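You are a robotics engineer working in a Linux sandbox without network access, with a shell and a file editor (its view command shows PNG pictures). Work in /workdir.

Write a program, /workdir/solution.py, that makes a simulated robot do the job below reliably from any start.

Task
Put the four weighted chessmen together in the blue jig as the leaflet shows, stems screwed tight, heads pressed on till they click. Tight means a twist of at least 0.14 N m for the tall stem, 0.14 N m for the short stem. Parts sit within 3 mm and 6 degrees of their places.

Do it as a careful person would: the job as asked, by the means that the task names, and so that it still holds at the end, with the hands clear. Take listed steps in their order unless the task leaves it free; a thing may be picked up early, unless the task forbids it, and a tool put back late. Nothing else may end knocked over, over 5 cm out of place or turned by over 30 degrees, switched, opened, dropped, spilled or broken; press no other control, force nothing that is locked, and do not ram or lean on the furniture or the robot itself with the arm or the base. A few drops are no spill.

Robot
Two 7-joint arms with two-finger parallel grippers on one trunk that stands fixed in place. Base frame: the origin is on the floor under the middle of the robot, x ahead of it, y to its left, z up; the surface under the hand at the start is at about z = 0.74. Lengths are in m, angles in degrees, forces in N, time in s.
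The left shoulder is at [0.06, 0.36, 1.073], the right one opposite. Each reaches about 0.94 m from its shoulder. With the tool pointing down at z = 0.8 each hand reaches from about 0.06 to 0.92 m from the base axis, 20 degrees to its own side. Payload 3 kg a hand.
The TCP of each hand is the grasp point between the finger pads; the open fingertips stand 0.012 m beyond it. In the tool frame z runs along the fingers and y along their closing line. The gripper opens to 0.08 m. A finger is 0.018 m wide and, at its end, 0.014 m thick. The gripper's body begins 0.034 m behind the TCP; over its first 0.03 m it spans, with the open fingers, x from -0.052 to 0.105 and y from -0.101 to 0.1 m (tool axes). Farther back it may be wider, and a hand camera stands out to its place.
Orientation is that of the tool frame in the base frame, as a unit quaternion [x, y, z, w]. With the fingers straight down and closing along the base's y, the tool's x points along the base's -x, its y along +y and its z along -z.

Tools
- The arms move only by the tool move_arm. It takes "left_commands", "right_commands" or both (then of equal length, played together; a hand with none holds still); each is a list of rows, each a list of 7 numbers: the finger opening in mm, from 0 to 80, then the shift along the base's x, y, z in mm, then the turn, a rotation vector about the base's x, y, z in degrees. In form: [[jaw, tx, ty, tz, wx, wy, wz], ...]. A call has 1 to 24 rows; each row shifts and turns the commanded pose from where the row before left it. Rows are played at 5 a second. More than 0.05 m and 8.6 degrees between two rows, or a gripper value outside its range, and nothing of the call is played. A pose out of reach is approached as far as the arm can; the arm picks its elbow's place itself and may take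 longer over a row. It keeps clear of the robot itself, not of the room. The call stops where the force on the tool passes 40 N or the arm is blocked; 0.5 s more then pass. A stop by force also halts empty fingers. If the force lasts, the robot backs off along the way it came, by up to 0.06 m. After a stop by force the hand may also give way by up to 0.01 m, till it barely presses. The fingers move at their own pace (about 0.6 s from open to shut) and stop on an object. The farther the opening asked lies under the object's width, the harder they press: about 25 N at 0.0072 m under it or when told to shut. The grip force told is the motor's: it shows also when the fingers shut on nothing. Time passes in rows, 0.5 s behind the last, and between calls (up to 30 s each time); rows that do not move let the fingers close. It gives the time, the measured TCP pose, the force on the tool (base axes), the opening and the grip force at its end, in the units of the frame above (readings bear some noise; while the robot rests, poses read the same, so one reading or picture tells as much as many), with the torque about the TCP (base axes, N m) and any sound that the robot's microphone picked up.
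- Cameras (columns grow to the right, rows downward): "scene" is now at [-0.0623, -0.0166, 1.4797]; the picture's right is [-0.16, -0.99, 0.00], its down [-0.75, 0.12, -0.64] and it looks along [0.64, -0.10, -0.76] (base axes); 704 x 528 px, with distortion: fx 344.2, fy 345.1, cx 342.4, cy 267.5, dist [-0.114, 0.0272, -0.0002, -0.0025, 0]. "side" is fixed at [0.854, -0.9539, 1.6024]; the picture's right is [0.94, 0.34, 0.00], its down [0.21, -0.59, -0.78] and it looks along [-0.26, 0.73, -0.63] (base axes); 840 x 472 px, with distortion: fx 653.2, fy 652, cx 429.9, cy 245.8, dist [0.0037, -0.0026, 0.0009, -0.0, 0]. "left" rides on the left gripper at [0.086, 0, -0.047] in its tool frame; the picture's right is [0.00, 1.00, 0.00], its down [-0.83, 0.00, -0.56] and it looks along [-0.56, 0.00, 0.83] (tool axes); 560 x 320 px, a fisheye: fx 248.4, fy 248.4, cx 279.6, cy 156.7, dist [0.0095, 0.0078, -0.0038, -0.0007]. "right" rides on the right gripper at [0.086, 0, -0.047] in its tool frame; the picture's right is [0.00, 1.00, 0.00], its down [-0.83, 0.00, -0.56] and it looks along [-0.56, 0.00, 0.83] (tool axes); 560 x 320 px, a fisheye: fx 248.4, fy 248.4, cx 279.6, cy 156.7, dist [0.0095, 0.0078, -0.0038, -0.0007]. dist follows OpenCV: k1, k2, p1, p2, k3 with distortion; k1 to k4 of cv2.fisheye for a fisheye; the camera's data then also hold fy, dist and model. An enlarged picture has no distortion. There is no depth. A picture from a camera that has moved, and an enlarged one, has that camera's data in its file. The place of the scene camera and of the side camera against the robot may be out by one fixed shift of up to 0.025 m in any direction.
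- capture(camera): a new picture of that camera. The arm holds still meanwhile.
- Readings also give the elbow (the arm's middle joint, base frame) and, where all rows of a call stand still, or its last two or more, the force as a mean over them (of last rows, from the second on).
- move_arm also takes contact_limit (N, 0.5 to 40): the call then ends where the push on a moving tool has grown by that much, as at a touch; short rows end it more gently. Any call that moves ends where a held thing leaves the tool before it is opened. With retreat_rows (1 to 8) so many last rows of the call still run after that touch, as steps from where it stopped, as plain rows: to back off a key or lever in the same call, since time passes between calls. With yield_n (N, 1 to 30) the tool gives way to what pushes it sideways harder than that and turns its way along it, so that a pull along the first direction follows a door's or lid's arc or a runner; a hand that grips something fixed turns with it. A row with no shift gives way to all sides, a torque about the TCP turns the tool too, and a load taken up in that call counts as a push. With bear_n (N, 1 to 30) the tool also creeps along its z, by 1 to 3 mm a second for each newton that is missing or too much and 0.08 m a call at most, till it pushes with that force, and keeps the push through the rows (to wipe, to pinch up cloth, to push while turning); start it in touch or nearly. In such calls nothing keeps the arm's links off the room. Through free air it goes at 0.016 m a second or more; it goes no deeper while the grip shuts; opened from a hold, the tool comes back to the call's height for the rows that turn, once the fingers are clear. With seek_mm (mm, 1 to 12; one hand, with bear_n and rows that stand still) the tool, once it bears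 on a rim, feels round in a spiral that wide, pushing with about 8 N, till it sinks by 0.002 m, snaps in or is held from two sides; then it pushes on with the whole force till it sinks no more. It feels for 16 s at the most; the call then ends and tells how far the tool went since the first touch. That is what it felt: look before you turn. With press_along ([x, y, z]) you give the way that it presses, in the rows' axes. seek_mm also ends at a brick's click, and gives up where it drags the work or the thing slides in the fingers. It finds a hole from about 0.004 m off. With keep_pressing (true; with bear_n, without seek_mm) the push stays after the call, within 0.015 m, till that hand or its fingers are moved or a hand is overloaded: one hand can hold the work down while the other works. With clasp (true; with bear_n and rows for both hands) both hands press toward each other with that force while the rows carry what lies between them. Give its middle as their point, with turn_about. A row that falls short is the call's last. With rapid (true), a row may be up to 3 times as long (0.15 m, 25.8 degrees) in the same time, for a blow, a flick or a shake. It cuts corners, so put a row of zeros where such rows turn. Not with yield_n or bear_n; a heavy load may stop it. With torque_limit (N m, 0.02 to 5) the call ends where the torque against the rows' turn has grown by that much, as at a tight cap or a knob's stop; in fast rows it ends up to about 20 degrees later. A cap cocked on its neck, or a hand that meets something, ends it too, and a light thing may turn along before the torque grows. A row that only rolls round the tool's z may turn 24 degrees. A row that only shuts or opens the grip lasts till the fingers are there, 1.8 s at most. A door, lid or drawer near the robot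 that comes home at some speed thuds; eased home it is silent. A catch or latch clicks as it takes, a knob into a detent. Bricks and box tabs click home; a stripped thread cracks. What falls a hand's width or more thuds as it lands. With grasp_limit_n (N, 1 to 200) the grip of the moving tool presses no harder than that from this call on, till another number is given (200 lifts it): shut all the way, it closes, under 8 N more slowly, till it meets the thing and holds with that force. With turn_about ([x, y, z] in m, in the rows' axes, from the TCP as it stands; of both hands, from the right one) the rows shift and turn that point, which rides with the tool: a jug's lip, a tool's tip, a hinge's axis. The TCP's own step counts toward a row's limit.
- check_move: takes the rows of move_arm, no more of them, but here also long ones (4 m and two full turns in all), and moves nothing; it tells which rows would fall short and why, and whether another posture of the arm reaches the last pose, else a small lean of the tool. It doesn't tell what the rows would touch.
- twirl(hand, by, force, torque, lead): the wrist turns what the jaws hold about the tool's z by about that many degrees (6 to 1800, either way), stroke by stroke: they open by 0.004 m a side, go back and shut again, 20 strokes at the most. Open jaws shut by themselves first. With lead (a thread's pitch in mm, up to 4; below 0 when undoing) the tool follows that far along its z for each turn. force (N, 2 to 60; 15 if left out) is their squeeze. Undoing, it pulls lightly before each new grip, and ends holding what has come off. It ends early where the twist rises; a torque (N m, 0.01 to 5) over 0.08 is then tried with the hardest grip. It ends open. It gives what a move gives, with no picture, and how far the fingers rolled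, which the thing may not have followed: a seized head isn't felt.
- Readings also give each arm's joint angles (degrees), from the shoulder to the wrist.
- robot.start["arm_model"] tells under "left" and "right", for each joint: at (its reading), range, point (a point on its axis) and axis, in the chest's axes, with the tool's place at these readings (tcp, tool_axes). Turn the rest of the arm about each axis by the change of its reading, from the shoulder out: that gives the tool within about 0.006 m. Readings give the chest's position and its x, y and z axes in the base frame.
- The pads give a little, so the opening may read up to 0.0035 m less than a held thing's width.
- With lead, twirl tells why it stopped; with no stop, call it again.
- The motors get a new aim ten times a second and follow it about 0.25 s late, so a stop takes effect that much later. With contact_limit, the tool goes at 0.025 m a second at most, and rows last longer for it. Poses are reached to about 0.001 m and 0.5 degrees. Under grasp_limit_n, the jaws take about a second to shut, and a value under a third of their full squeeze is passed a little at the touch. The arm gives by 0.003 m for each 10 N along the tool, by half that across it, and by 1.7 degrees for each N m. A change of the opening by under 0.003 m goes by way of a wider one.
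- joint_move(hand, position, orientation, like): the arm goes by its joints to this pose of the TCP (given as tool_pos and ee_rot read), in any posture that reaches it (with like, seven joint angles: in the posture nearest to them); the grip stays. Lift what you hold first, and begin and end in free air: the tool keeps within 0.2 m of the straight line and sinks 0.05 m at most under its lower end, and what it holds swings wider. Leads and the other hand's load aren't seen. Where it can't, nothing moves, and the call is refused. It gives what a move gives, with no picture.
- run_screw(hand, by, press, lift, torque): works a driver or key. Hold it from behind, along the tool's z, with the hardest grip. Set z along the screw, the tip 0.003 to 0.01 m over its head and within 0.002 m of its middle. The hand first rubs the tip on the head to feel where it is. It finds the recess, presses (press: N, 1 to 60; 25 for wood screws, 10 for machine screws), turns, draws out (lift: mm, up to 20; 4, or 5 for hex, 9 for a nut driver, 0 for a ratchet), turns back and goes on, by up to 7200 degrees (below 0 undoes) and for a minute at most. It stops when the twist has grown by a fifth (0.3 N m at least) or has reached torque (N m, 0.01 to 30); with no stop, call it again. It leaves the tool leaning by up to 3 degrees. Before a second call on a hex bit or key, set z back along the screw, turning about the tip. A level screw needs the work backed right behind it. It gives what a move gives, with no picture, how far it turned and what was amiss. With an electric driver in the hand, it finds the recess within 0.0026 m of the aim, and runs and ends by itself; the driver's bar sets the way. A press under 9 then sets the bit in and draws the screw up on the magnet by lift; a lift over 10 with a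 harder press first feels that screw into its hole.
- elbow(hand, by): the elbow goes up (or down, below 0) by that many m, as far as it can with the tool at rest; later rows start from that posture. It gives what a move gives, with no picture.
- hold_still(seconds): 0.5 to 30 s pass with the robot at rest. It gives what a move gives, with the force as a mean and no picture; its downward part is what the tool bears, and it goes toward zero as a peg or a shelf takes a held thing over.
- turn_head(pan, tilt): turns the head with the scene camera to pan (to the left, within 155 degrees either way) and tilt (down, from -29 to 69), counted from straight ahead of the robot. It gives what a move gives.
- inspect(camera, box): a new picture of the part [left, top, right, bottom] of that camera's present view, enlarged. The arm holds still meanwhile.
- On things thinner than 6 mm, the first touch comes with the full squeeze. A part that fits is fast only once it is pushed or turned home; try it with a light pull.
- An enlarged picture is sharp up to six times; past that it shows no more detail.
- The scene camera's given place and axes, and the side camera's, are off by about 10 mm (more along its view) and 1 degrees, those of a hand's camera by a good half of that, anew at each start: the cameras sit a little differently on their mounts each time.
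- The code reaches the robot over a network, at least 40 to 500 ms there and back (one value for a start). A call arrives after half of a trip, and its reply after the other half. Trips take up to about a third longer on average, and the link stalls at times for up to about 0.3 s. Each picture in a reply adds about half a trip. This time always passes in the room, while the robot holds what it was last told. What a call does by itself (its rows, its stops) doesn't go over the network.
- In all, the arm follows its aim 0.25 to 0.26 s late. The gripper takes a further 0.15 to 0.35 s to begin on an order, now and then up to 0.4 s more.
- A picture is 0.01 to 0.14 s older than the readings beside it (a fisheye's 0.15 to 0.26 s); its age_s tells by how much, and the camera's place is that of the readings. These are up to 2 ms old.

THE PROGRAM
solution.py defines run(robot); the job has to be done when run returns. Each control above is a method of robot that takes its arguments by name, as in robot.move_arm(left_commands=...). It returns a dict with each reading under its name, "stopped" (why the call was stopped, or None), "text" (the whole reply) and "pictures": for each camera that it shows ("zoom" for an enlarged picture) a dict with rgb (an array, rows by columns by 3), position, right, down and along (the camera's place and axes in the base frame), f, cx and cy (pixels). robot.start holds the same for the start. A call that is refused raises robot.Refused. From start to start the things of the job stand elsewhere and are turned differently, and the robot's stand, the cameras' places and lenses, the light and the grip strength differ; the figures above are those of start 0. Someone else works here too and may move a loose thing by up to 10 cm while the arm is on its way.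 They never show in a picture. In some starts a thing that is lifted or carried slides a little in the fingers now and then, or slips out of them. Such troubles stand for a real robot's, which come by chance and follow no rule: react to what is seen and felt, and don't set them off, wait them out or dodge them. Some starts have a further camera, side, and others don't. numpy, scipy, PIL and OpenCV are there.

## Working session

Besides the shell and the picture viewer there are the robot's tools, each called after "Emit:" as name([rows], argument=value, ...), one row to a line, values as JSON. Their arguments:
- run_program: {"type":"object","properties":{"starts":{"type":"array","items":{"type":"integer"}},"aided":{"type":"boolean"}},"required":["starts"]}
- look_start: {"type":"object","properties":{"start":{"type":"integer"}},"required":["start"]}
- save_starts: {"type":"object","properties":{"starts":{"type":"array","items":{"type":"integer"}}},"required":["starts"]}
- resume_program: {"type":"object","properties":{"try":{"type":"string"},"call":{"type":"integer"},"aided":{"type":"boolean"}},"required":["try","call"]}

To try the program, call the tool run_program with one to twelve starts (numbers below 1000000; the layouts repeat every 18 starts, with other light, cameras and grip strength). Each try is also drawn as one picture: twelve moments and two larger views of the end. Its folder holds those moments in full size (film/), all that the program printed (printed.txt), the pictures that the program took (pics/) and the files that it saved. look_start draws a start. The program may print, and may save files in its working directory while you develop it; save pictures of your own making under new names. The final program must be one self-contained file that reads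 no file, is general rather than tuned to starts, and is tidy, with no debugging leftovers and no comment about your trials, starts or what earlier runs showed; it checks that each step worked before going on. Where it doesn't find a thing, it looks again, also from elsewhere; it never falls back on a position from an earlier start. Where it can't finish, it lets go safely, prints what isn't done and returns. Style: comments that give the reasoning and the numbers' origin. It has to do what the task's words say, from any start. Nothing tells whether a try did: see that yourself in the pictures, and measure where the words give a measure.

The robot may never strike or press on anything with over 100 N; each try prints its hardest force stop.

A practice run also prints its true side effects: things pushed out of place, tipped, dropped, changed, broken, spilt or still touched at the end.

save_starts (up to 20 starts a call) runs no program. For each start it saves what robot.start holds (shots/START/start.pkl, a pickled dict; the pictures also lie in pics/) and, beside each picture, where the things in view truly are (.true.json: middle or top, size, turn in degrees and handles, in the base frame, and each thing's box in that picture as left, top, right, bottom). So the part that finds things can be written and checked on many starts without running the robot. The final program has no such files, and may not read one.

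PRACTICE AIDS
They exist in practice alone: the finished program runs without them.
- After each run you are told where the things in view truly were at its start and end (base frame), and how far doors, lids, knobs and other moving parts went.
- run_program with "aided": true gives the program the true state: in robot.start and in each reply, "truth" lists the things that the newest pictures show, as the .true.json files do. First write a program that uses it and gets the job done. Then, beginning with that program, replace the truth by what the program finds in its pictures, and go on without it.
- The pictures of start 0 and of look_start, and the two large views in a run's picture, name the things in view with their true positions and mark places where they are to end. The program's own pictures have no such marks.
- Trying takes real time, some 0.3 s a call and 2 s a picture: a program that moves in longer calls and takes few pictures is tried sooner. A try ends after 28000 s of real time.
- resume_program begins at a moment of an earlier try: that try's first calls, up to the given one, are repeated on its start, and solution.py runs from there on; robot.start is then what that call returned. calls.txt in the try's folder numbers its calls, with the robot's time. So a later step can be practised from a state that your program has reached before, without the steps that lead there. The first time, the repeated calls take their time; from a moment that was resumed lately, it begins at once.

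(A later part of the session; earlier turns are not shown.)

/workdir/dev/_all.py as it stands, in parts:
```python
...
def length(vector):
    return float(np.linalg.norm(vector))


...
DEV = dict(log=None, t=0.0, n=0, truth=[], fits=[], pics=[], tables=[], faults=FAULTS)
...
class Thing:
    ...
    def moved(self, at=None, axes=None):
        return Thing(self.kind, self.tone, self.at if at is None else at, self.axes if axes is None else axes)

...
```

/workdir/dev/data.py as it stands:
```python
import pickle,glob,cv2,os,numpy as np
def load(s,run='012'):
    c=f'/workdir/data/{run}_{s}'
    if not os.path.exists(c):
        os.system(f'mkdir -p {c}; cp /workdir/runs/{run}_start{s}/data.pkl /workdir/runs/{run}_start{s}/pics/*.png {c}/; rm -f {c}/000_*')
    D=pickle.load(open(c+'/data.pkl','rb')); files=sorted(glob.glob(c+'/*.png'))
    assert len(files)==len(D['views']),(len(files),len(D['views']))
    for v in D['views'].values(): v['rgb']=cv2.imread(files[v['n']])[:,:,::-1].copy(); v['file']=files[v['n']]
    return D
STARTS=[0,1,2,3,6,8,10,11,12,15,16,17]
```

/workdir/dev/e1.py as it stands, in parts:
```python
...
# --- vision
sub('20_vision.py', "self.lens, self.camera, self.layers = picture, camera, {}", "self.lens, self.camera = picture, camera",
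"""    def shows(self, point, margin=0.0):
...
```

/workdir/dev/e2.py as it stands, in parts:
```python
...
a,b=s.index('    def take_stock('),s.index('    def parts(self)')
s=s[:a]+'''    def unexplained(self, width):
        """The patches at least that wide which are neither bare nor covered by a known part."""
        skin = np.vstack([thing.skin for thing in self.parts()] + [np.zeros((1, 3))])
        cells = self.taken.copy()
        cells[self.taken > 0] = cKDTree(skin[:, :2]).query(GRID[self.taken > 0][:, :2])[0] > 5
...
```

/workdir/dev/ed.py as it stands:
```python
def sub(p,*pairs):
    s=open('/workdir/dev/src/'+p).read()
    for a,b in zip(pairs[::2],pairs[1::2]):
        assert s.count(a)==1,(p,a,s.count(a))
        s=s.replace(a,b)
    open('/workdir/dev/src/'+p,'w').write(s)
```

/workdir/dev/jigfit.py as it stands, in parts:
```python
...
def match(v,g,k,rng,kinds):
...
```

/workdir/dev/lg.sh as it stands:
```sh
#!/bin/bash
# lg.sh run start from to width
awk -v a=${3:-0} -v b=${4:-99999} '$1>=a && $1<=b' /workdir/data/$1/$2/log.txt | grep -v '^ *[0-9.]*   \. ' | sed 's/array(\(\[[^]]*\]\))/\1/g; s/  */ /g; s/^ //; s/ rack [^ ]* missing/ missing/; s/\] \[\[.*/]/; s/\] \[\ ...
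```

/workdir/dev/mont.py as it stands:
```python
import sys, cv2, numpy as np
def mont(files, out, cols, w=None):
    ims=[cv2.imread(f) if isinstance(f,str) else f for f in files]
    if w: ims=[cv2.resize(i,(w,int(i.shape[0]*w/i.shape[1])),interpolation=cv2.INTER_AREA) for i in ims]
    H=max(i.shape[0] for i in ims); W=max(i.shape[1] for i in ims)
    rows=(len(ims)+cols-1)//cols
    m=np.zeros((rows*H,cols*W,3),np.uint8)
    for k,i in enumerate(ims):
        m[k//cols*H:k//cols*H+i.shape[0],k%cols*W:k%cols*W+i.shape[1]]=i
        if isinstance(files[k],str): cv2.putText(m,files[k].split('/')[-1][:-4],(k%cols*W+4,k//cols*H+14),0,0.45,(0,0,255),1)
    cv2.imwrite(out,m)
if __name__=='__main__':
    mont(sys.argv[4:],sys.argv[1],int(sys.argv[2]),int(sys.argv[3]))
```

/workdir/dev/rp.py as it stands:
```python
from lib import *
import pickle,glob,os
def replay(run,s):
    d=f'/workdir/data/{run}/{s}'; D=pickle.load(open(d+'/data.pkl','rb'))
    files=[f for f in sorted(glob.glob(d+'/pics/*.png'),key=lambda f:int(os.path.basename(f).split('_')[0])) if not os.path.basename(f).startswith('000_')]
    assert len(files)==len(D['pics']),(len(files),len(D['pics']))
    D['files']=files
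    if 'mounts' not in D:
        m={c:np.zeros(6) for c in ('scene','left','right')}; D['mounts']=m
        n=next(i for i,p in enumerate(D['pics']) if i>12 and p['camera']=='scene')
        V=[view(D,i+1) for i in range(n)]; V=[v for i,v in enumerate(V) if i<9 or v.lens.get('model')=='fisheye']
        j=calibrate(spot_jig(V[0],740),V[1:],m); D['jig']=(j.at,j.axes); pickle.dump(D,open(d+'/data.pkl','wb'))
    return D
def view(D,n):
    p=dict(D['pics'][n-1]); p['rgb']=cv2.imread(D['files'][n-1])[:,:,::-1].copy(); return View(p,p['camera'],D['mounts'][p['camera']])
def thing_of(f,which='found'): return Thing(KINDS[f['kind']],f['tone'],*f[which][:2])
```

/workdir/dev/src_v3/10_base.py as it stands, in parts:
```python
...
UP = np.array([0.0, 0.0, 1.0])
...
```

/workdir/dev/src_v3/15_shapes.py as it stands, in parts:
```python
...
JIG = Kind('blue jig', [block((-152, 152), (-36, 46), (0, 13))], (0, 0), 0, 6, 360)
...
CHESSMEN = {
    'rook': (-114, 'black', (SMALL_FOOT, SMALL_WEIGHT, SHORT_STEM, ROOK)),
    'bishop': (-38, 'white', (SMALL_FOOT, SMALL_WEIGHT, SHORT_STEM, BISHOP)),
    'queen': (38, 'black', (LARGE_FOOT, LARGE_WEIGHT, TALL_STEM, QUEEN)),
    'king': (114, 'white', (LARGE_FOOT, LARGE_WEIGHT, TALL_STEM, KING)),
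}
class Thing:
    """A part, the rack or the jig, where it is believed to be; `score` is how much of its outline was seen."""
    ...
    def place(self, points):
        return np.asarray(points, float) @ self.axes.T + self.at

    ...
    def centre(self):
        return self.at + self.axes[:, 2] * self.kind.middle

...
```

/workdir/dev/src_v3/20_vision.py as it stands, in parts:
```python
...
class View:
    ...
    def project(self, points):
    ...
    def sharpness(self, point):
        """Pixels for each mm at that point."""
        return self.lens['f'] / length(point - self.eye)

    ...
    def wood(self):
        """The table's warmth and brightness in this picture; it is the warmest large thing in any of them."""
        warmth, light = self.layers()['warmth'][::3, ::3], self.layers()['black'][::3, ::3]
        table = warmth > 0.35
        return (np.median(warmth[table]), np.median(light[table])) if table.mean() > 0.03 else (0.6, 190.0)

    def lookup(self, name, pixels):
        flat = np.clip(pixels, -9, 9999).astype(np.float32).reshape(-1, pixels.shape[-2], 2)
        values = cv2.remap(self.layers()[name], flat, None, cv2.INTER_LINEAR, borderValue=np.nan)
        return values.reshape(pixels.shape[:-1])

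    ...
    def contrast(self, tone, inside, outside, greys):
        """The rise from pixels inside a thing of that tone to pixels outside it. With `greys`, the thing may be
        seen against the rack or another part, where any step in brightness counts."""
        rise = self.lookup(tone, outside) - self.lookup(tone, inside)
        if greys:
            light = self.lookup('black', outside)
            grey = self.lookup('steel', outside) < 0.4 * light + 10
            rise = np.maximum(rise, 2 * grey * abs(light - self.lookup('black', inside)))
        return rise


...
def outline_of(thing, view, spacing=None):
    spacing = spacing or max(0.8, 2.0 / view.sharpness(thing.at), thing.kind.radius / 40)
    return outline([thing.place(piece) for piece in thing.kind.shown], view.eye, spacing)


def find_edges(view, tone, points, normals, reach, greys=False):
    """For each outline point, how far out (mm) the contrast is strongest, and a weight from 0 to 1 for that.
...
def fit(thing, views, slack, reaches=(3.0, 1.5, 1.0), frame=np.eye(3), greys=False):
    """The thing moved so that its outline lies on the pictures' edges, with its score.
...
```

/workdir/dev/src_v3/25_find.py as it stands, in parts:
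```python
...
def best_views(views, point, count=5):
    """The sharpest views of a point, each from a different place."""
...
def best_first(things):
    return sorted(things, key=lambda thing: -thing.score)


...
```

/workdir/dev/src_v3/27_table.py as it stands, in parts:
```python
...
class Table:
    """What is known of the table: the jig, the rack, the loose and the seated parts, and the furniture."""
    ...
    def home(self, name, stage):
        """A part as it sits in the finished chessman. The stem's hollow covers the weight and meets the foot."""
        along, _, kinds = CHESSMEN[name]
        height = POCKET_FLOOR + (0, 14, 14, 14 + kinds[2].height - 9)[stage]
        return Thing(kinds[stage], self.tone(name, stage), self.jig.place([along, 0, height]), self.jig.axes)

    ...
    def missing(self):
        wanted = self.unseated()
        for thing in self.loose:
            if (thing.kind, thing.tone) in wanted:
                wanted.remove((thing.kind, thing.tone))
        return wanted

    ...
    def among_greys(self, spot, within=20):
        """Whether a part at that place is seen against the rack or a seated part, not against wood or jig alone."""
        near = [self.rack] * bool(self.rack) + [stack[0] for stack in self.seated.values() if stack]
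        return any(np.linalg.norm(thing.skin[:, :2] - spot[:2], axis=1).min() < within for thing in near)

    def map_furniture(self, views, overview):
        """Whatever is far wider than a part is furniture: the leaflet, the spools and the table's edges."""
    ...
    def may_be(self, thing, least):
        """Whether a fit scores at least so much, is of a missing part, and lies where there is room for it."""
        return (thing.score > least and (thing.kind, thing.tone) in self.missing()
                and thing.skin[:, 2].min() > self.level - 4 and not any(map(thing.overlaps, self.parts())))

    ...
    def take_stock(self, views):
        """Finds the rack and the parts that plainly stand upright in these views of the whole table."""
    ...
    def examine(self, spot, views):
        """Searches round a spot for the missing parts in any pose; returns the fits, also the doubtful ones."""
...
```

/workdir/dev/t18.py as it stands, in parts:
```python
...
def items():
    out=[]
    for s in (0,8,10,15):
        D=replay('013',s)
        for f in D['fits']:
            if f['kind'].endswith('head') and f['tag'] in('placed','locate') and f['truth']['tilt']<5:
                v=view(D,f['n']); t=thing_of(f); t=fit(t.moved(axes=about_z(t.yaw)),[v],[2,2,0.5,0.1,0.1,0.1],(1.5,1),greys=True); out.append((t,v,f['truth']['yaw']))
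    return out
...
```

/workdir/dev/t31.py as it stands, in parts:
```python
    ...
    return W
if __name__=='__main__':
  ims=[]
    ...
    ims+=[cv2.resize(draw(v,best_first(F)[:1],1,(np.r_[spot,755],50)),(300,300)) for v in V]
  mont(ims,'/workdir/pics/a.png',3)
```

```bash
cd /workdir/dev; cat > conv16.py <<'E'
# rebuilds data.pkl for runs that were cut off
from lib import *
import json,glob,os,pickle,re
for s in sys.argv[2:]:
    d=f'/workdir/data/{sys.argv[1]}/{s}'
    files=[f for f in sorted(glob.glob(d+'/pics/*.png'),key=lambda f:int(os.path.basename(f).split('_')[0])) if not os.path.basename(f).startswith('000_')]
    pics=[];cam=None
    for f in files:
        p=json.load(open(f[:-4]+'.json')); name=f[:-4].split('_')[-1]
        if name!='zoom': cam=name
        p={k:np.array(v) if isinstance(v,list) else v for k,v in p.items()}; p['camera']=cam; p['name']=name; pics.append(p)
    pickle.dump(dict(pics=pics),open(d+'/data.pkl','wb'))
    import rp; D=rp.replay(sys.argv[1],s); print(s,D['jig'][0],[i+1 for i,p in enumerate(pics[:-2]) if p['name']=='scene' and pics[i+1]['name']==pics[i+2]['name']=='zoom'])
E
sed -i "s/n=next(i for i,p in enumerate(D\['pics'\]) if i>12 and p\['camera'\]=='scene')/n=next(i for i,p in enumerate(D['pics']) if i>12 and (p['camera']=='scene' or p.get('name')=='zoom'))/" rp.py
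OMP_NUM_THREADS=1 python3 conv16.py 016 3 7 9 13 6 11 14 18 26 33; grep -h ' jig ' ../data/016/{3,7}/log.txt | cut -c1-60
```

```text
3 [594.1 -49.1 740.7] [1, 41, 120, 200, 260]
7 [593.1  -0.  741.1] [1, 41, 127, 162, 191]
9 [593.3 -49.4 741. ] [1, 41, 70, 99, 193]
13 [593.7 -49.  740.8] [1, 99]
6 [644.4  49.5 740.8] [1, 96, 188, 262]
11 [593.4  49.5 741. ] [1, 99, 222]
14 [594.  -50.  740.6] [1, 111, 165, 252]
18 [593.4 -50.3 741. ] [1, 48]
26 [594.5 -99.9 741. ] [1]
33 [ 593.2 -150.4  740.7] [1, 54]
 142.0 jig [594.1 -49.1 740.7] 90.13 0.92 {'scene': array([-
 145.0 jig [593.1  -0.  741.1] 89.92 0.9 {'scene': array([-2
```

```bash
cd /workdir/dev; cat > t32.py <<'E'
from rp import *
D=replay('016','14')
ims=[view(D,n).lens['rgb'][:,:,::-1].copy() for n in (166,167,168,169,170,171,172,173)]
ims=[cv2.resize(i,(420,300)) for i in ims]
mont(ims,'/workdir/pics/a.png',4)
E
OMP_NUM_THREADS=1 python3 t32.py; ./lg.sh 016 14 905 1300 | head -5; grep examined ../data/016/14/log.txt | cut -c1-150 | head -13
```

```text
906.8 gripped black short stem width 15.6 opening 14.4
910.8 DROP black short stem [-136.9 13.2 50.1]
914.3 TROUBLE rook 2 injected drop
969.9 stock 7 weakest [] missing [('short stem', 'black')]
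1026.5 examined [ 574.8 -229.4] pic 195 3 black tall stem [ 550.4 -279. 770.7] tilt 0 score 0.73 true-found [ 0.6 -0. -1.2] tilt 0
 181.0 examined [ 533.2 -114.9] pic 43 3 steel small weight [ 533.2 -114.9  745.6] tilt 0 score 0.53 true-found [-0.2 -0.1 -0.6] tilt 0
 203.3 examined [705.9 -21. ] pic 49 3 steel small weight [719.7 -32.8 755.4] tilt 54 score 0.34 true-found [-186.7  -82.2  -10.4] tilt 0
 233.4 examined [706.8  35.3] pic 55 3 steel small weight [720.8  49.5 755.1] tilt 55 score 0.35 true-found [-59.8 229.5 -10.1] tilt 0
 263.9 examined [706. -78.] pic 61 3 steel small weight [719.7 -32.8 755.4] tilt 54 score 0.34 true-found [-186.7  -82.2  -10.4] tilt 0
 286.9 examined [ 706.5 -135.1] pic 67 3 steel small weight [ 702.6 -159.6  760.1] tilt 90 score 0.32 true-found [-169.6   44.6  -15.1] tilt 0
 302.2 examined [865.5 447.5] pic 69 1 steel small weight [856.8 488.1 753. ] tilt 112 score 0.36 true-found [-195.8 -209.1   -8. ] tilt 0
 315.8 examined [ 858.1 -530.1] pic 71 1 steel small weight [ 899.  -494.1  752.7] tilt 82 score 0.24 true-found [-366.   379.1   -7.7] tilt 0
 343.5 examined [681. 642.] pic 77 3 steel small weight [653.1 652.9 752.7] tilt 102 score 0.30 true-found [   7.9 -373.9   -7.7] tilt 0
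 351.3 examined [960. 636.] pic 79 1 steel small weight [920.  652.5 752.9] tilt 107 score 0.31 true-found [-259.  -373.5   -7.9] tilt 0
 999.3 examined [ 560.1 -165.1] pic 189 3 white bishop head [ 555.2 -154.1  769.6] tilt 0 score 0.26 true-found [163.8 323.1 -13.6] tilt 0
1026.5 examined [ 574.8 -229.4] pic 195 3 black tall stem [ 550.4 -279.   770.7] tilt 0 score 0.73 true-found [ 0.6 -0.  -1.2] tilt 0
1051.2 examined [561.  -86.9] pic 201 3 white bishop head [556.8 -73.9 769.6] tilt 0 score 0.27 true-found [162.2 242.9 -13.6] tilt 0
1083.1 examined [560.  64.] pic 207 3 white bishop head [556.7  71.4 769.6] tilt 0 score 0.27 true-found [162.3  97.6 -13.6] tilt 0
```

View /workdir/pics/a.png

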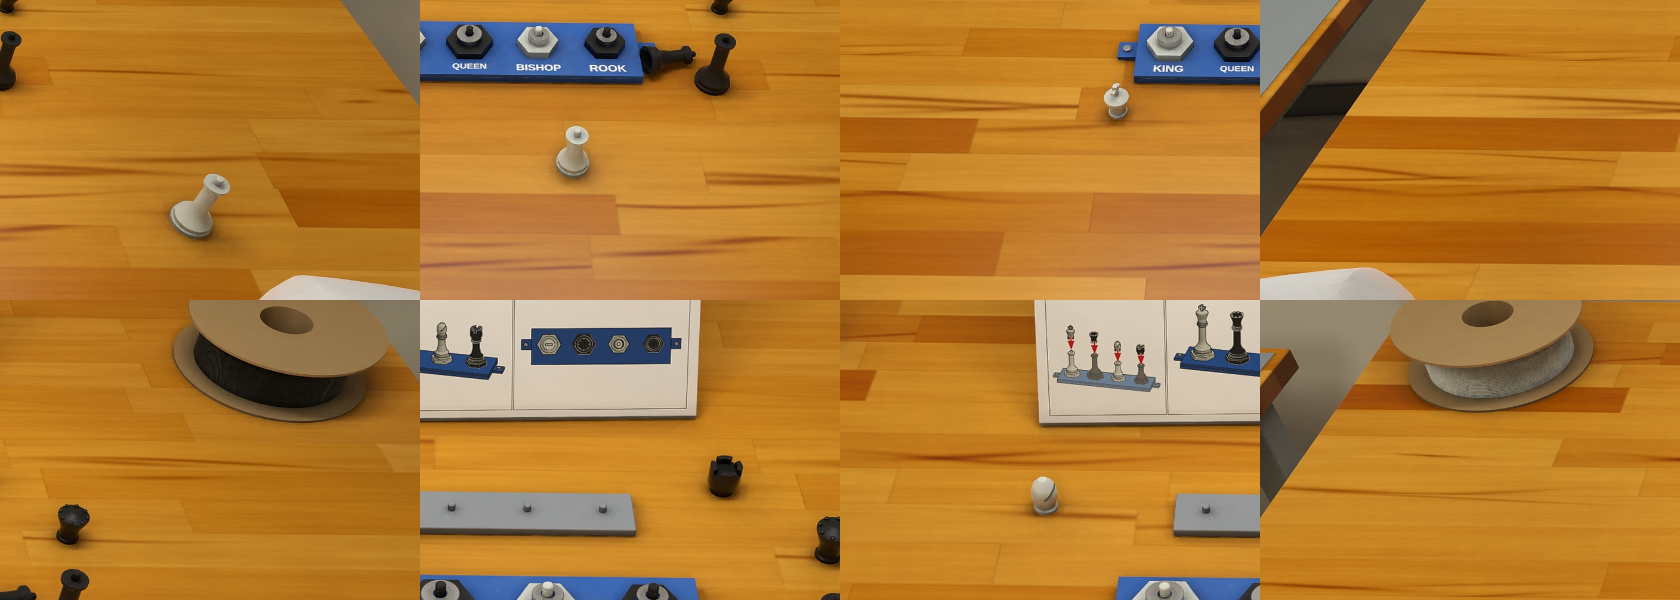

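```bash
cd /workdir/dev; cat > t33.py <<'E'
# replays the surveys after drops of run 016
from rp import *
import time,re
np.set_printoptions(suppress=True,precision=1,linewidth=200)
CASES={ # start, survey's first picture, seated parts
 'a':('13',1,0),'b':('13',99,0),'c':('3',120,1),'d':('3',200,1),'e':('7',41,0),'f':('7',191,2),'g':('9',99,2),'h':('9',193,2),
 'i':('6',96,8),'j':('6',188,8),'k':('11',99,8),'l':('14',165,8),'m':('14',1,0)}
def case(key,run='016'):
    s,n0,seated=CASES[key]; D=replay(run,s)
    V=[view(D,n) for n in range(1,38) if not (14<n<24 or n>28)]
    W=Table(Thing(JIG,'blue',*D['jig'])); W.map_furniture(V[1:],V[0])
    for i in range(seated): name=list(CHESSMEN)[i%4]; W.seated[name].append(W.home(name,i//4))
    views=V[1:] if n0==1 else [view(D,n) for n in range(n0+1,n0+19)]
    ex=[]
    for l in open(f'/workdir/data/{run}/{s}/log.txt'):
        m=re.match(r' *[\d.]+ examined \[([^\]]*)\] pic (\d+) (\d)',l)
        if m and n0<int(m[2])<(n0+18+6*12+(20 if n0==1 else 0)):
            n,c=int(m[2]),int(m[3])
            if ex and n-2*c!=ex[-1][1][-1]: break
            if c: ex.append((np.array(m[1].split(),float),[n-2*k for k in range(c)][::-1]))
    return D,W,views,ex
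def confirm(f,views,W):
    return np.mean([fit(f,[v],[1,1,1,0.5,0.5,0.5],(1.5,1),greys=W.among_greys(f.centre)).score for v in views])
if __name__=='__main__':
  for key in sys.argv[1]:
    D,W,views,ex=case(key); fits=W.take_stock(views); print(key,CASES[key],[(k.name,t) for k,t in W.missing()])
    print('  stock',' '.join(f'{f.score:.2f}/{confirm(f,best_views(views,f.centre),W):.2f}' for f in sorted(W.loose,key=lambda f:f.score)[:4]),'| rest',' '.join(f'{f.kind.name[:7]}{f.centre[:2].round()}{f.score:.2f}/{confirm(f,best_views(views,f.centre),W):.2f}' for f in best_first(f for f in fits if f not in W.loose)[:4]))
    loose=list(W.loose)
    for spot,ns in ex[:5]:
        near=[view(D,n) for n in ns]; W.loose=list(loose); t=time.time(); F=W.examine(spot,near+views); W.loose=list(loose)
        F=[f for f in best_first(F) if W.may_be(f,0)]
        print('  ',spot,'%.0fs'%(time.time()-t),' | '.join(f'{f.kind.name} {f.centre.round()} {f.tilt:.0f} {f.score:.2f}/{confirm(f,near,W):.2f}' for f in F[:3]),flush=True)
E
export OMP_NUM_THREADS=1; (timeout 570 python3 t33.py abcdef > /tmp/a.txt 2>&1 &); sleep 1; timeout 570 python3 t33.py lmghijk > /tmp/b.txt 2>&1; sleep 5; cat /tmp/a.txt /tmp/b.txt | cut -c1-210
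```

```text
a ('13', 1, 0) [('small foot', 'black'), ('rook head', 'black')]
  stock 0.60/0.59 0.69/0.79 0.69/0.66 0.72/0.66 | rest rook he[ 518. -208.]0.60/0.55 small f[623. 209.]0.57/0.55 rook he[477. -65.]0.44/0.48 bishop [505.  -4.]0.38/0.36
   [ 518.2 -208.1] 18s rook head [ 518. -208.  755.] 1 0.46/0.54 | rook head [ 518. -208.  755.] 0 0.46/0.54 | rook head [ 518. -208.  755.] 1 0.46/0.54
   [623.1 209. ] 16s small foot [623. 209. 750.] 2 0.53/0.75 | small foot [623. 209. 750.] 2 0.53/0.75 | small foot [623. 209. 749.] 2 0.53/0.75
   [558.  69.] 16s 
   [557.6 -76.9] 15s 
   [706. -19.] 20s 
b ('13', 99, 0) [('small foot', 'black'), ('rook head', 'black')]
  stock 0.60/0.58 0.67/0.60 0.70/0.79 0.70/0.64 | rest rook he[ 518. -208.]0.58/0.54 small f[ 597. -182.]0.54/0.54 rook he[477. -65.]0.47/0.52 bishop [505.  -4.]0.37/0.40
   [ 518.1 -208.1] 14s rook head [ 518. -208.  755.] 0 0.47/0.53 | rook head [ 518. -208.  755.] 1 0.46/0.52 | rook head [ 518. -208.  755.] 1 0.46/0.51
   [ 597.3 -182. ] 15s small foot [ 597. -182.  762.] 1 0.41/0.48 | small foot [ 597. -182.  762.] 1 0.41/0.48 | small foot [ 597. -182.  762.] 1 0.41/0.48
   [737.1 385.4] 14s small foot [726. 384. 764.] 7 0.19/0.22 | small foot [727. 384. 763.] 13 0.18/0.22 | small foot [727. 384. 763.] 12 0.18/0.22
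   [ 560. -174.] 15s rook head [ 518. -207.  755.] 0 0.43/0.54 | rook head [ 518. -207.  755.] 0 0.43/0.54 | rook head [ 518. -208.  755.] 2 0.42/0.51
   [558.  70.] 14s 
c ('3', 120, 1) [('rook head', 'black'), ('small foot', 'white')]
  stock 0.63/0.74 0.73/0.77 0.76/0.83 0.77/0.60 | rest rook he[649. -84.]0.58/0.61 bishop [ 612. -261.]0.46/0.46 rook he[625. 148.]0.42/0.52 king he[513.  65.]0.33/0.35
   [649.1 -84.4] 14s rook head [649. -84. 755.] 0 0.47/0.54 | rook head [649. -84. 755.] 0 0.47/0.54 | rook head [649. -84. 755.] 1 0.47/0.55
   [ 560.1 -163.2] 17s rook head [ 579. -168.  776.] 87 0.20/0.20 | rook head [ 582. -160.  772.] 89 0.19/0.21 | rook head [ 579. -168.  776.] 89 0.18/0.19
   [500.4 -63.2] 13s small foot [500. -63. 760.] 130 0.65/0.86 | small foot [500. -63. 760.] 130 0.65/0.86 | small foot [500. -63. 760.] 130 0.65/0.86
   [ 594.4 -163.1] 23s rook head [ 595. -177.  776.] 90 0.19/0.19 | small foot [ 577. -174.  784.] 98 0.19/0.20 | rook head [ 579. -162.  778.] 176 0.19/0.18
   [ 707.3 -133.4] 20s small foot [ 711. -147.  749.] 10 0.22/0.26 | small foot [ 710. -143.  751.] 5 0.18/0.24 | small foot [ 697. -151.  769.] 91 0.18/0.17
d ('3', 200, 1) [('small foot', 'white')]
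  stock 0.63/0.68 0.68/0.76 0.73/0.77 0.75/0.41 | rest bishop [ 612. -261.]0.44/0.43 rook he[626. 148.]0.39/0.44 large w[846. 359.]0.35/0.35 king he[513.  65.]0.33/0.36
   [ 435.5 -239.6] 11s small foot [ 434. -239.  760.] 130 0.62/0.85 | small foot [ 434. -239.  760.] 130 0.62/0.85 | small foot [ 434. -239.  760.] 130 0.62/0.85
e ('7', 41, 0) [('small foot', 'black')]
  stock 0.67/0.56 0.68/0.67 0.69/0.72 0.69/0.73 | rest bishop [ 755. -158.]0.46/0.42 rook he[714. 139.]0.40/0.53 small f[566. 468.]0.35/0.34 small f[692. 212.]0.33/0.37
   [647.1 -80.5] 12s small foot [647. -80. 756.] 21 0.53/0.73 | small foot [647. -80. 756.] 21 0.52/0.73 | small foot [647. -80. 756.] 21 0.52/0.72
   [ 556.1 -112.6] 13s 
   [556.5 -38.1] 14s 
   [558.  34.] 13s 
   [556. 113.] 11s 
f ('7', 191, 2) [('large foot', 'black')]
  stock 0.65/0.53 0.70/0.76 0.71/0.61 0.72/0.69 | rest bishop [ 755. -158.]0.45/0.39 rook he[714. 139.]0.39/0.54 king he[528.  50.]0.33/0.34 large w[559. -32.]0.33/0.33
   [534.4 116.1] 11s large foot [527. 118. 756.] 17 0.53/0.69 | large foot [527. 118. 756.] 17 0.52/0.69 | large foot [527. 118. 756.] 17 0.52/0.69
   [558.  39.] 10s 
   [594. 166.] 11s 
l ('14', 165, 8) [('short stem', 'black')]
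  stock 0.69/0.62 0.73/0.68 0.78/0.77 0.78/0.85 | rest bishop [507. 115.]0.36/0.40 rook he[ 669. -313.]0.36/0.49 king he[719. 168.]0.31/0.33 short s[ 549. -278.]0.30/0.33
   [ 560.1 -165.1] 8s short stem [ 574. -200.  768.] 44 0.12/0.13
   [ 574.8 -229.4] 7s short stem [ 574. -228.  755.] 96 0.39/0.43 | short stem [ 574. -228.  755.] 96 0.39/0.42 | short stem [ 574. -228.  755.] 96 0.39/0.42
   [561.  -86.9] 10s 
   [560.  64.] 9s 
   [ 593.8 -164. ] 8s 
m ('14', 1, 0) [('small weight', 'steel')]
  stock 0.65/0.63 0.70/0.63 0.71/0.75 0.73/0.80 | rest small w[ 533. -115.]0.53/0.54 small f[428. 297.]0.42/0.43 rook he[ 669. -313.]0.40/0.50 bishop [507. 115.]0.38/0.40
   [ 533.2 -114.9] 2s small weight [ 533. -115.  746.] 0 0.48/0.60 | small weight [ 533. -115.  746.] 2 0.48/0.58 | small weight [ 533. -115.  746.] 2 0.48/0.57
   [705.9 -21. ] 3s small weight [720. -33. 755.] 54 0.34/0.42 | small weight [720. -33. 755.] 54 0.33/0.42 | small weight [720.  20. 756.] 54 0.31/0.41
   [706.8  35.3] 2s small weight [721.  49. 755.] 55 0.34/0.47 | small weight [698.  69. 752.] 94 0.34/0.22 | small weight [703.  71. 756.] 85 0.33/0.44
   [706. -78.] 2s small weight [721. -78. 754.] 54 0.29/0.39 | small weight [721. -41. 754.] 53 0.28/0.39 | small weight [720. -93. 755.] 53 0.28/0.42
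   [ 706.5 -135.1] 2s small weight [ 703. -160.  760.] 90 0.32/0.40 | small weight [ 720. -149.  755.] 53 0.30/0.41 | small weight [ 720. -149.  755.] 53 0.29/0.42
g ('9', 99, 2) [('rook head', 'black'), ('large foot', 'black')]
  stock 0.73/0.78 0.77/0.80 0.78/0.78 0.79/0.86 | rest rook he[661.   3.]0.50/0.53 rook he[661.   3.]0.48/0.50 bishop [747. 149.]0.46/0.44 rook he[ 431. -180.]0.42/0.47
   [660.8   2.6] 15s large foot [665. -38. 764.] 119 0.58/0.72 | large foot [665. -38. 764.] 119 0.58/0.72 | large foot [665. -38. 764.] 119 0.58/0.71
   [665.1 -38.4] 15s rook head [661.   3. 755.] 2 0.51/0.60 | rook head [661.   3. 755.] 2 0.51/0.61 | large foot [664. -38. 764.] 120 0.50/0.75
   [676.6 -67.6] 21s large foot [664. -38. 764.] 120 0.49/0.69 | large foot [664. -38. 764.] 120 0.49/0.69 | large foot [664. -38. 764.] 120 0.49/0.69
   [677.7  24.2] 21s rook head [661.   3. 755.] 1 0.44/0.48 | rook head [661.   3. 755.] 1 0.37/0.38 | rook head [661.   3. 755.] 1 0.37/0.39
   [560.6 -86.9] 20s 
h ('9', 193, 2) [('large foot', 'black')]
  stock 0.61/0.62 0.70/0.78 0.71/0.77 0.75/0.77 | rest bishop [747. 149.]0.47/0.45 rook he[ 431. -180.]0.41/0.46 large w[561. -87.]0.32/0.36 queen h[663.  17.]0.32/0.30
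   [679.8 -25.7] 14s large foot [675. -28. 765.] 88 0.46/0.55 | large foot [675. -28. 765.] 88 0.46/0.55 | large foot [675. -28. 765.] 88 0.46/0.56
   [696.2  25.6] 13s large foot [667. -17. 773.] 156 0.16/0.18 | large foot [663. -12. 781.] 126 0.15/0.17 | large foot [671. -17. 773.] 45 0.14/0.15
   [560.9 -87.8] 14s 
   [ 560.8 -162.1] 17s 
   [ 634.7 -332.7] 13s 
i ('6', 96, 8) [('short stem', 'black'), ('queen head', 'black')]
  stock 0.68/0.70 0.70/0.76 0.74/0.79 0.78/0.84 | rest queen h[582. 171.]0.59/0.61 bishop [ 501. -228.]0.40/0.40 rook he[582. 171.]0.38/0.44 bishop [605.   1.]0.34/0.35
   [581.9 171.3] 12s queen head [581. 172. 760.] 0 0.55/0.79 | queen head [581. 172. 760.] 1 0.55/0.78 | queen head [581. 172. 760.] 1 0.55/0.79
   [596.7 -50.9] 12s short stem [597. -48. 763.] 113 0.43/0.63 | short stem [597. -48. 763.] 114 0.42/0.61 | short stem [597. -48. 763.] 113 0.42/0.62
   [611.3  10.5] 17s 
   [678.  16.] 15s 
   [681. 100.] 16s 
j ('6', 188, 8) [('short stem', 'black')]
  stock 0.62/0.60 0.66/0.66 0.74/0.82 0.76/0.81 | rest bishop [708. 102.]0.73/0.81 rook he[581. 171.]0.43/0.49 bishop [ 501. -228.]0.40/0.42 king he[708. 102.]0.32/0.35
   [ 429.9 -118.4] 8s short stem [ 432. -119.  755.] 97 0.52/0.73 | short stem [ 432. -119.  755.] 97 0.52/0.72 | short stem [ 432. -118.  755.] 97 0.52/0.72
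   [610.1 -61.6] 10s 
   [610.5  15.1] 8s 
   [608.5 163.8] 9s 
   [644.3 -64.5] 9s 
k ('11', 99, 8) [('short stem', 'black')]
  stock 0.70/0.70 0.76/0.81 0.77/0.80 0.78/0.82 | rest bishop [762. 147.]0.46/0.44 rook he[ 488. -257.]0.44/0.47 bishop [562. 166.]0.32/0.37 short s[ 636. -376.]0.31/0.34
   [560.5 -63. ] 7s 
   [561.2  12.6] 7s 
   [ 591.3 -219.8] 6s short stem [ 591. -217.  756.] 96 0.53/0.72 | short stem [ 591. -217.  756.] 96 0.53/0.73 | short stem [ 591. -217.  755.] 96 0.53/0.73
   [557.2 160.9] 7s 
   [593.  -64.5] 9s 
```

```bash
cd /workdir/dev; cat > t34.py <<'E'
from t33 import *
def show(f,v,W,size=330):
    g=fit(f,[v],[1,1,1,0.5,0.5,0.5],(1.5,1),greys=W.among_greys(f.centre))
    p,n=outline_of(g,v); m,w=find_edges(v,f.tone,p,n,1.0,W.among_greys(f.centre))
    sc=3; im=cv2.resize(v.lens['rgb'][:,:,::-1],None,fx=sc,fy=sc,interpolation=cv2.INTER_CUBIC).copy()
    for u,mm,ww in zip((v.project(p)+.5)*sc-.5,m,w):
        c=(255,0,255) if not ww>0.5 else (0,255,0) if abs(mm)<0.4 else (0,0,255) if mm>0 else (255,200,0)
        cv2.circle(im,(int(round(u[0])),int(round(u[1]))),2,c,-1)
    c=(v.project(g.place(UP*g.kind.height/2))*sc); h=int(max(g.kind.radius,g.kind.height/2)*1.4*v.sharpness(g.centre)*sc)
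    im=cv2.resize(cv2.getRectSubPix(im,(2*h,2*h),(float(c[0]),float(c[1]))),(size,size),interpolation=cv2.INTER_AREA)
    cv2.putText(im,'%.2f'%g.score,(4,20),0,0.7,(255,255,255),2); return im
if __name__=='__main__':
  out=[]
  for key,i in (('a',0),('b',1),('l',1),('h',0)):
    D,W,views,ex=case(key); W.take_stock(views); loose=list(W.loose); spot,ns=ex[i]; near=[view(D,n) for n in ns]
    F=W.examine(spot,near+views); W.loose=loose; f=[f for f in best_first(F) if W.may_be(f,0)][0]
    pickle.dump((f.kind.name,f.tone,f.at,f.axes),open(f'/tmp/f{key}.pkl','wb'))
    out+=[show(f,v,W) for v in near]
  mont(out,'/workdir/pics/a.png',6)
E
OMP_NUM_THREADS=1 timeout 500 python3 t34.py
```

```text
(no output)
```

View /workdir/pics/a.png

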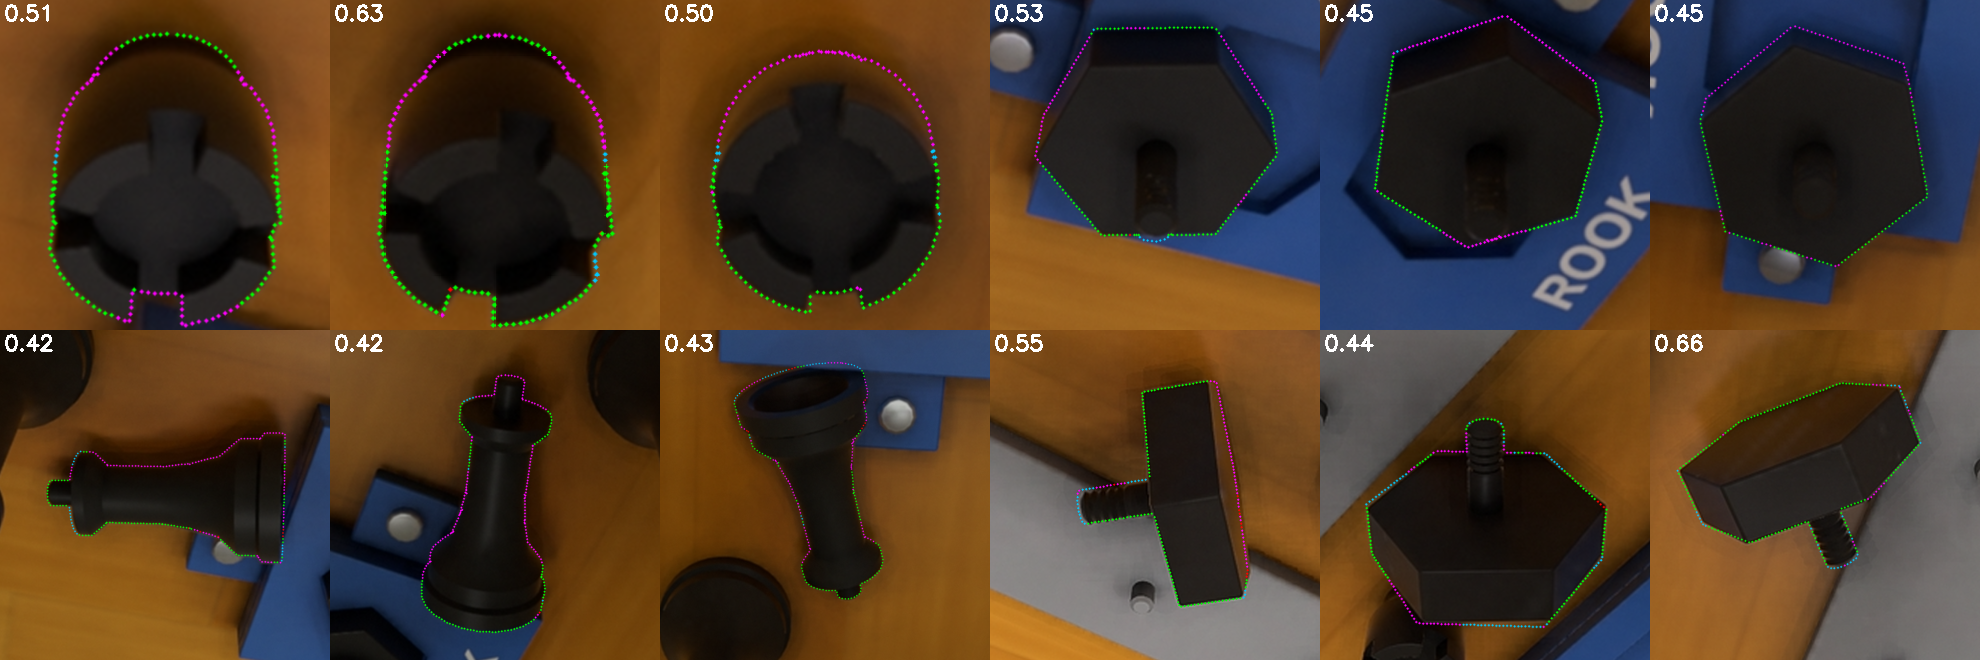

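```bash
cd /workdir/dev; python3 - <<'E'
from ed import sub
sub('20_vision.py','''        rise = self.lookup(tone, outside) - self.lookup(tone, inside)
        if greys:
''','''        rise = self.lookup(tone, outside) - self.lookup(tone, inside)
        if tone == 'black' and not DEV.get('old'):
            # In a black part's own shadow all steps are smaller by as much as the light is.
            rise *= np.clip(self.wood[1] / self.lookup('black', outside), 1, 3)
        if greys:
''')
E
cat > t35.py <<'E'
from rp import *
import _all
np.set_printoptions(suppress=True,precision=2,linewidth=200)
R={}
for run,s in [('014',s) for s in sys.argv[1:]]:
    D=replay(run,s)
    for f in D['fits']:
        if f['tone']!='black' or f['truth'] is None or f['tag'] not in('locate','at home','in hand','final'): continue
        v=view(D,f['n']); g=thing_of(f,'guess'); true=np.array(f['truth']['centre'])*1000
        if length(true-g.place(UP*g.kind.height/2))>6: continue
        for old in (1,0):
            _all.DEV['old']=old
            if f['tag']=='locate': o=fit(g,[v],[4,4,0.1,0.2,0.2,10 if g.kind.period else .1],(6,3,1.5,1))
            elif f['tag']=='at home': o=fit(g,[v],[0.5,0.5,2,0.3,0.3,5 if g.kind.role=='foot' else .1],greys=True)
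            elif f['tag']=='final': o=fit(g,[v],[2,2,2,1,1,.1],greys=True)
            else: o=fit(g,[v],[0.5,0.2,0.5,0.3,0.3,0.3],(1,1),f['tool'][1],greys=True)
            ghost=fit(g.moved(g.at+[0,0,9] if f['tag']!='locate' else g.at+[14,6,0]),[v],[.5,.5,1,.3,.3,.1],greys=f['tag']!='locate').score
            R.setdefault((f['tag'],g.kind.role,old),[]).append(np.r_[o.score,ghost,o.place(UP*g.kind.height/2)-thing_of(f).place(UP*g.kind.height/2),o.place(UP*g.kind.height/2)-true])
for k in sorted(R):
    a=np.array(R[k]); print(k,len(a),'score min/mean %.2f %.2f'%(a[:,0].min(),a[:,0].mean()),'ghost max %.2f'%a[:,1].max(),'shift',a[:,2:5].mean(0),abs(a[:,2:5]).max(0),'err sd',a[:,5:].std(0))
E
export OMP_NUM_THREADS=1; (timeout 570 python3 t33.py ablhgm > /tmp/a.txt 2>&1 &); sleep 1; timeout 500 python3 t35.py 1 2 4 8 12 16; sleep 400; cut -c1-150 /tmp/a.txt | grep -v 's $'
```

```text
('at home', 'foot', 0) 12 score min/mean 0.63 0.67 ghost max 0.46 shift [-0.03 -0.01  0.23] [0.18 0.17 0.56] err sd [0.87 0.95 0.36]
('at home', 'foot', 1) 12 score min/mean 0.58 0.63 ghost max 0.44 shift [0. 0. 0.] [0. 0. 0.] err sd [0.85 0.97 0.38]
('at home', 'head', 0) 9 score min/mean 0.62 0.67 ghost max 0.36 shift [-0.04  0.05 -0.14] [0.13 0.2  0.36] err sd [0.79 0.33 0.38]
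('at home', 'head', 1) 9 score min/mean 0.63 0.71 ghost max 0.37 shift [-0.03  0.08 -0.1 ] [0.16 0.26 0.32] err sd [0.8  0.34 0.38]
('at home', 'stem', 0) 8 score min/mean 0.62 0.69 ghost max 0.30 shift [ 0.02 -0.01 -0.01] [0.1  0.08 0.09] err sd [0.84 0.4  0.21]
('at home', 'stem', 1) 8 score min/mean 0.58 0.65 ghost max 0.30 shift [0. 0. 0.] [0. 0. 0.] err sd [0.82 0.43 0.19]
('final', 'head', 0) 4 score min/mean 0.70 0.71 ghost max 0.26 shift [-0.13  0.05 -0.07] [0.69 0.13 0.35] err sd [0.67 0.13 0.29]
('final', 'head', 1) 4 score min/mean 0.70 0.74 ghost max 0.20 shift [0. 0. 0.] [0. 0. 0.] err sd [0.49 0.17 0.51]
('in hand', 'foot', 0) 15 score min/mean 0.32 0.71 ghost max 0.28 shift [-0.17 -0.54  0.07] [3.22 1.84 3.94] err sd [0.71 1.27 1.14]
('in hand', 'foot', 1) 15 score min/mean 0.29 0.65 ghost max 0.26 shift [-0.24 -0.56  0.16] [3.08 1.89 3.98] err sd [0.69 1.2  1.15]
('in hand', 'head', 0) 6 score min/mean 0.32 0.58 ghost max 0.28 shift [ 0.07 -0.05  0.14] [0.43 0.21 0.63] err sd [0.89 1.09 0.48]
('in hand', 'head', 1) 6 score min/mean 0.28 0.57 ghost max 0.26 shift [0.12 0.05 0.15] [0.42 0.23 0.64] err sd [0.89 1.07 0.47]
('in hand', 'stem', 0) 12 score min/mean 0.23 0.61 ghost max 0.43 shift [-0.51 -0.01  0.07] [1.11 1.67 3.06] err sd [0.85 0.72 0.87]
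('in hand', 'stem', 1) 12 score min/mean 0.20 0.59 ghost max 0.43 shift [-0.49 -0.06  0.1 ] [1.12 1.65 2.95] err sd [0.84 0.71 0.84]
('locate', 'foot', 0) 16 score min/mean 0.63 0.77 ghost max 0.15 shift [ 0.07 -0.07  0.01] [0.71 0.84 0.03] err sd [1.04 0.82 0.23]
('locate', 'foot', 1) 16 score min/mean 0.63 0.81 ghost max 0.14 shift [0. 0. 0.] [0. 0. 0.] err sd [1.01 0.72 0.23]
('locate', 'head', 0) 5 score min/mean 0.63 0.80 ghost max 0.20 shift [ 0.   -0.01 -0.01] [0.02 0.02 0.01] err sd [1.32 0.4  0.26]
('locate', 'head', 1) 5 score min/mean 0.61 0.78 ghost max 0.15 shift [ 0.  0. -0.] [0.01 0.   0.  ] err sd [1.32 0.4  0.26]
('locate', 'stem', 0) 12 score min/mean 0.81 0.88 ghost max 0.27 shift [ 0.02  0.05 -0.01] [0.19 0.12 0.02] err sd [0.97 0.45 0.21]
('locate', 'stem', 1) 12 score min/mean 0.79 0.85 ghost max 0.24 shift [0. 0. 0.] [0. 0. 0.] err sd [0.95 0.44 0.21]
a ('13', 1, 0) [('small foot', 'black'), ('short stem', 'black'), ('rook head', 'black'), ('large foot', 'black'), ('tall stem', 'black'), ('queen hea
  stock 0.69/0.79 0.72/0.66 0.74/0.69 0.75/0.78 | rest tall st[ 445. -286.]0.52/0.44 queen h[477. -65.]0.47/0.37 short s[ 567. -322.]0.45/0.38 small f
   [ 518.2 -208.1] 45s rook head [ 518. -207.  755.] 1 0.46/0.54 | rook head [ 518. -207.  755.] 1 0.45/0.55 | rook head [ 518. -207.  755.] 1 0.45/0.
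   [623.1 209. ] 38s small foot [623. 209. 750.] 4 0.48/0.72 | small foot [623. 209. 750.] 4 0.48/0.72 | small foot [623. 209. 750.] 4 0.48/0.70
b ('13', 99, 0) [('small foot', 'black'), ('short stem', 'black'), ('rook head', 'black'), ('large foot', 'black'), ('queen head', 'black')]
  stock 0.61/0.53 0.67/0.60 0.70/0.79 0.70/0.64 | rest queen h[478. -65.]0.50/0.41 short s[ 566. -321.]0.47/0.44 rook he[477. -65.]0.40/0.41 small f[ 
   [ 518.1 -208.1] 37s rook head [ 518. -207.  755.] 1 0.45/0.53 | rook head [ 518. -207.  755.] 1 0.45/0.53 | rook head [ 518. -207.  755.] 2 0.45/0.
   [ 597.3 -182. ] 34s small foot [ 597. -182.  761.] 1 0.54/0.76 | small foot [ 597. -182.  761.] 1 0.53/0.76 | small foot [ 597. -182.  761.] 1 0.53
   [737.1 385.4] 37s large foot [736. 385. 751.] 6 0.49/0.65 | large foot [736. 385. 752.] 6 0.49/0.67 | large foot [736. 385. 751.] 6 0.49/0.68
   [ 560. -174.] 34s small foot [ 597. -182.  762.] 5 0.51/0.66 | small foot [ 597. -182.  762.] 5 0.51/0.66 | small foot [ 597. -182.  762.] 5 0.51/0
```

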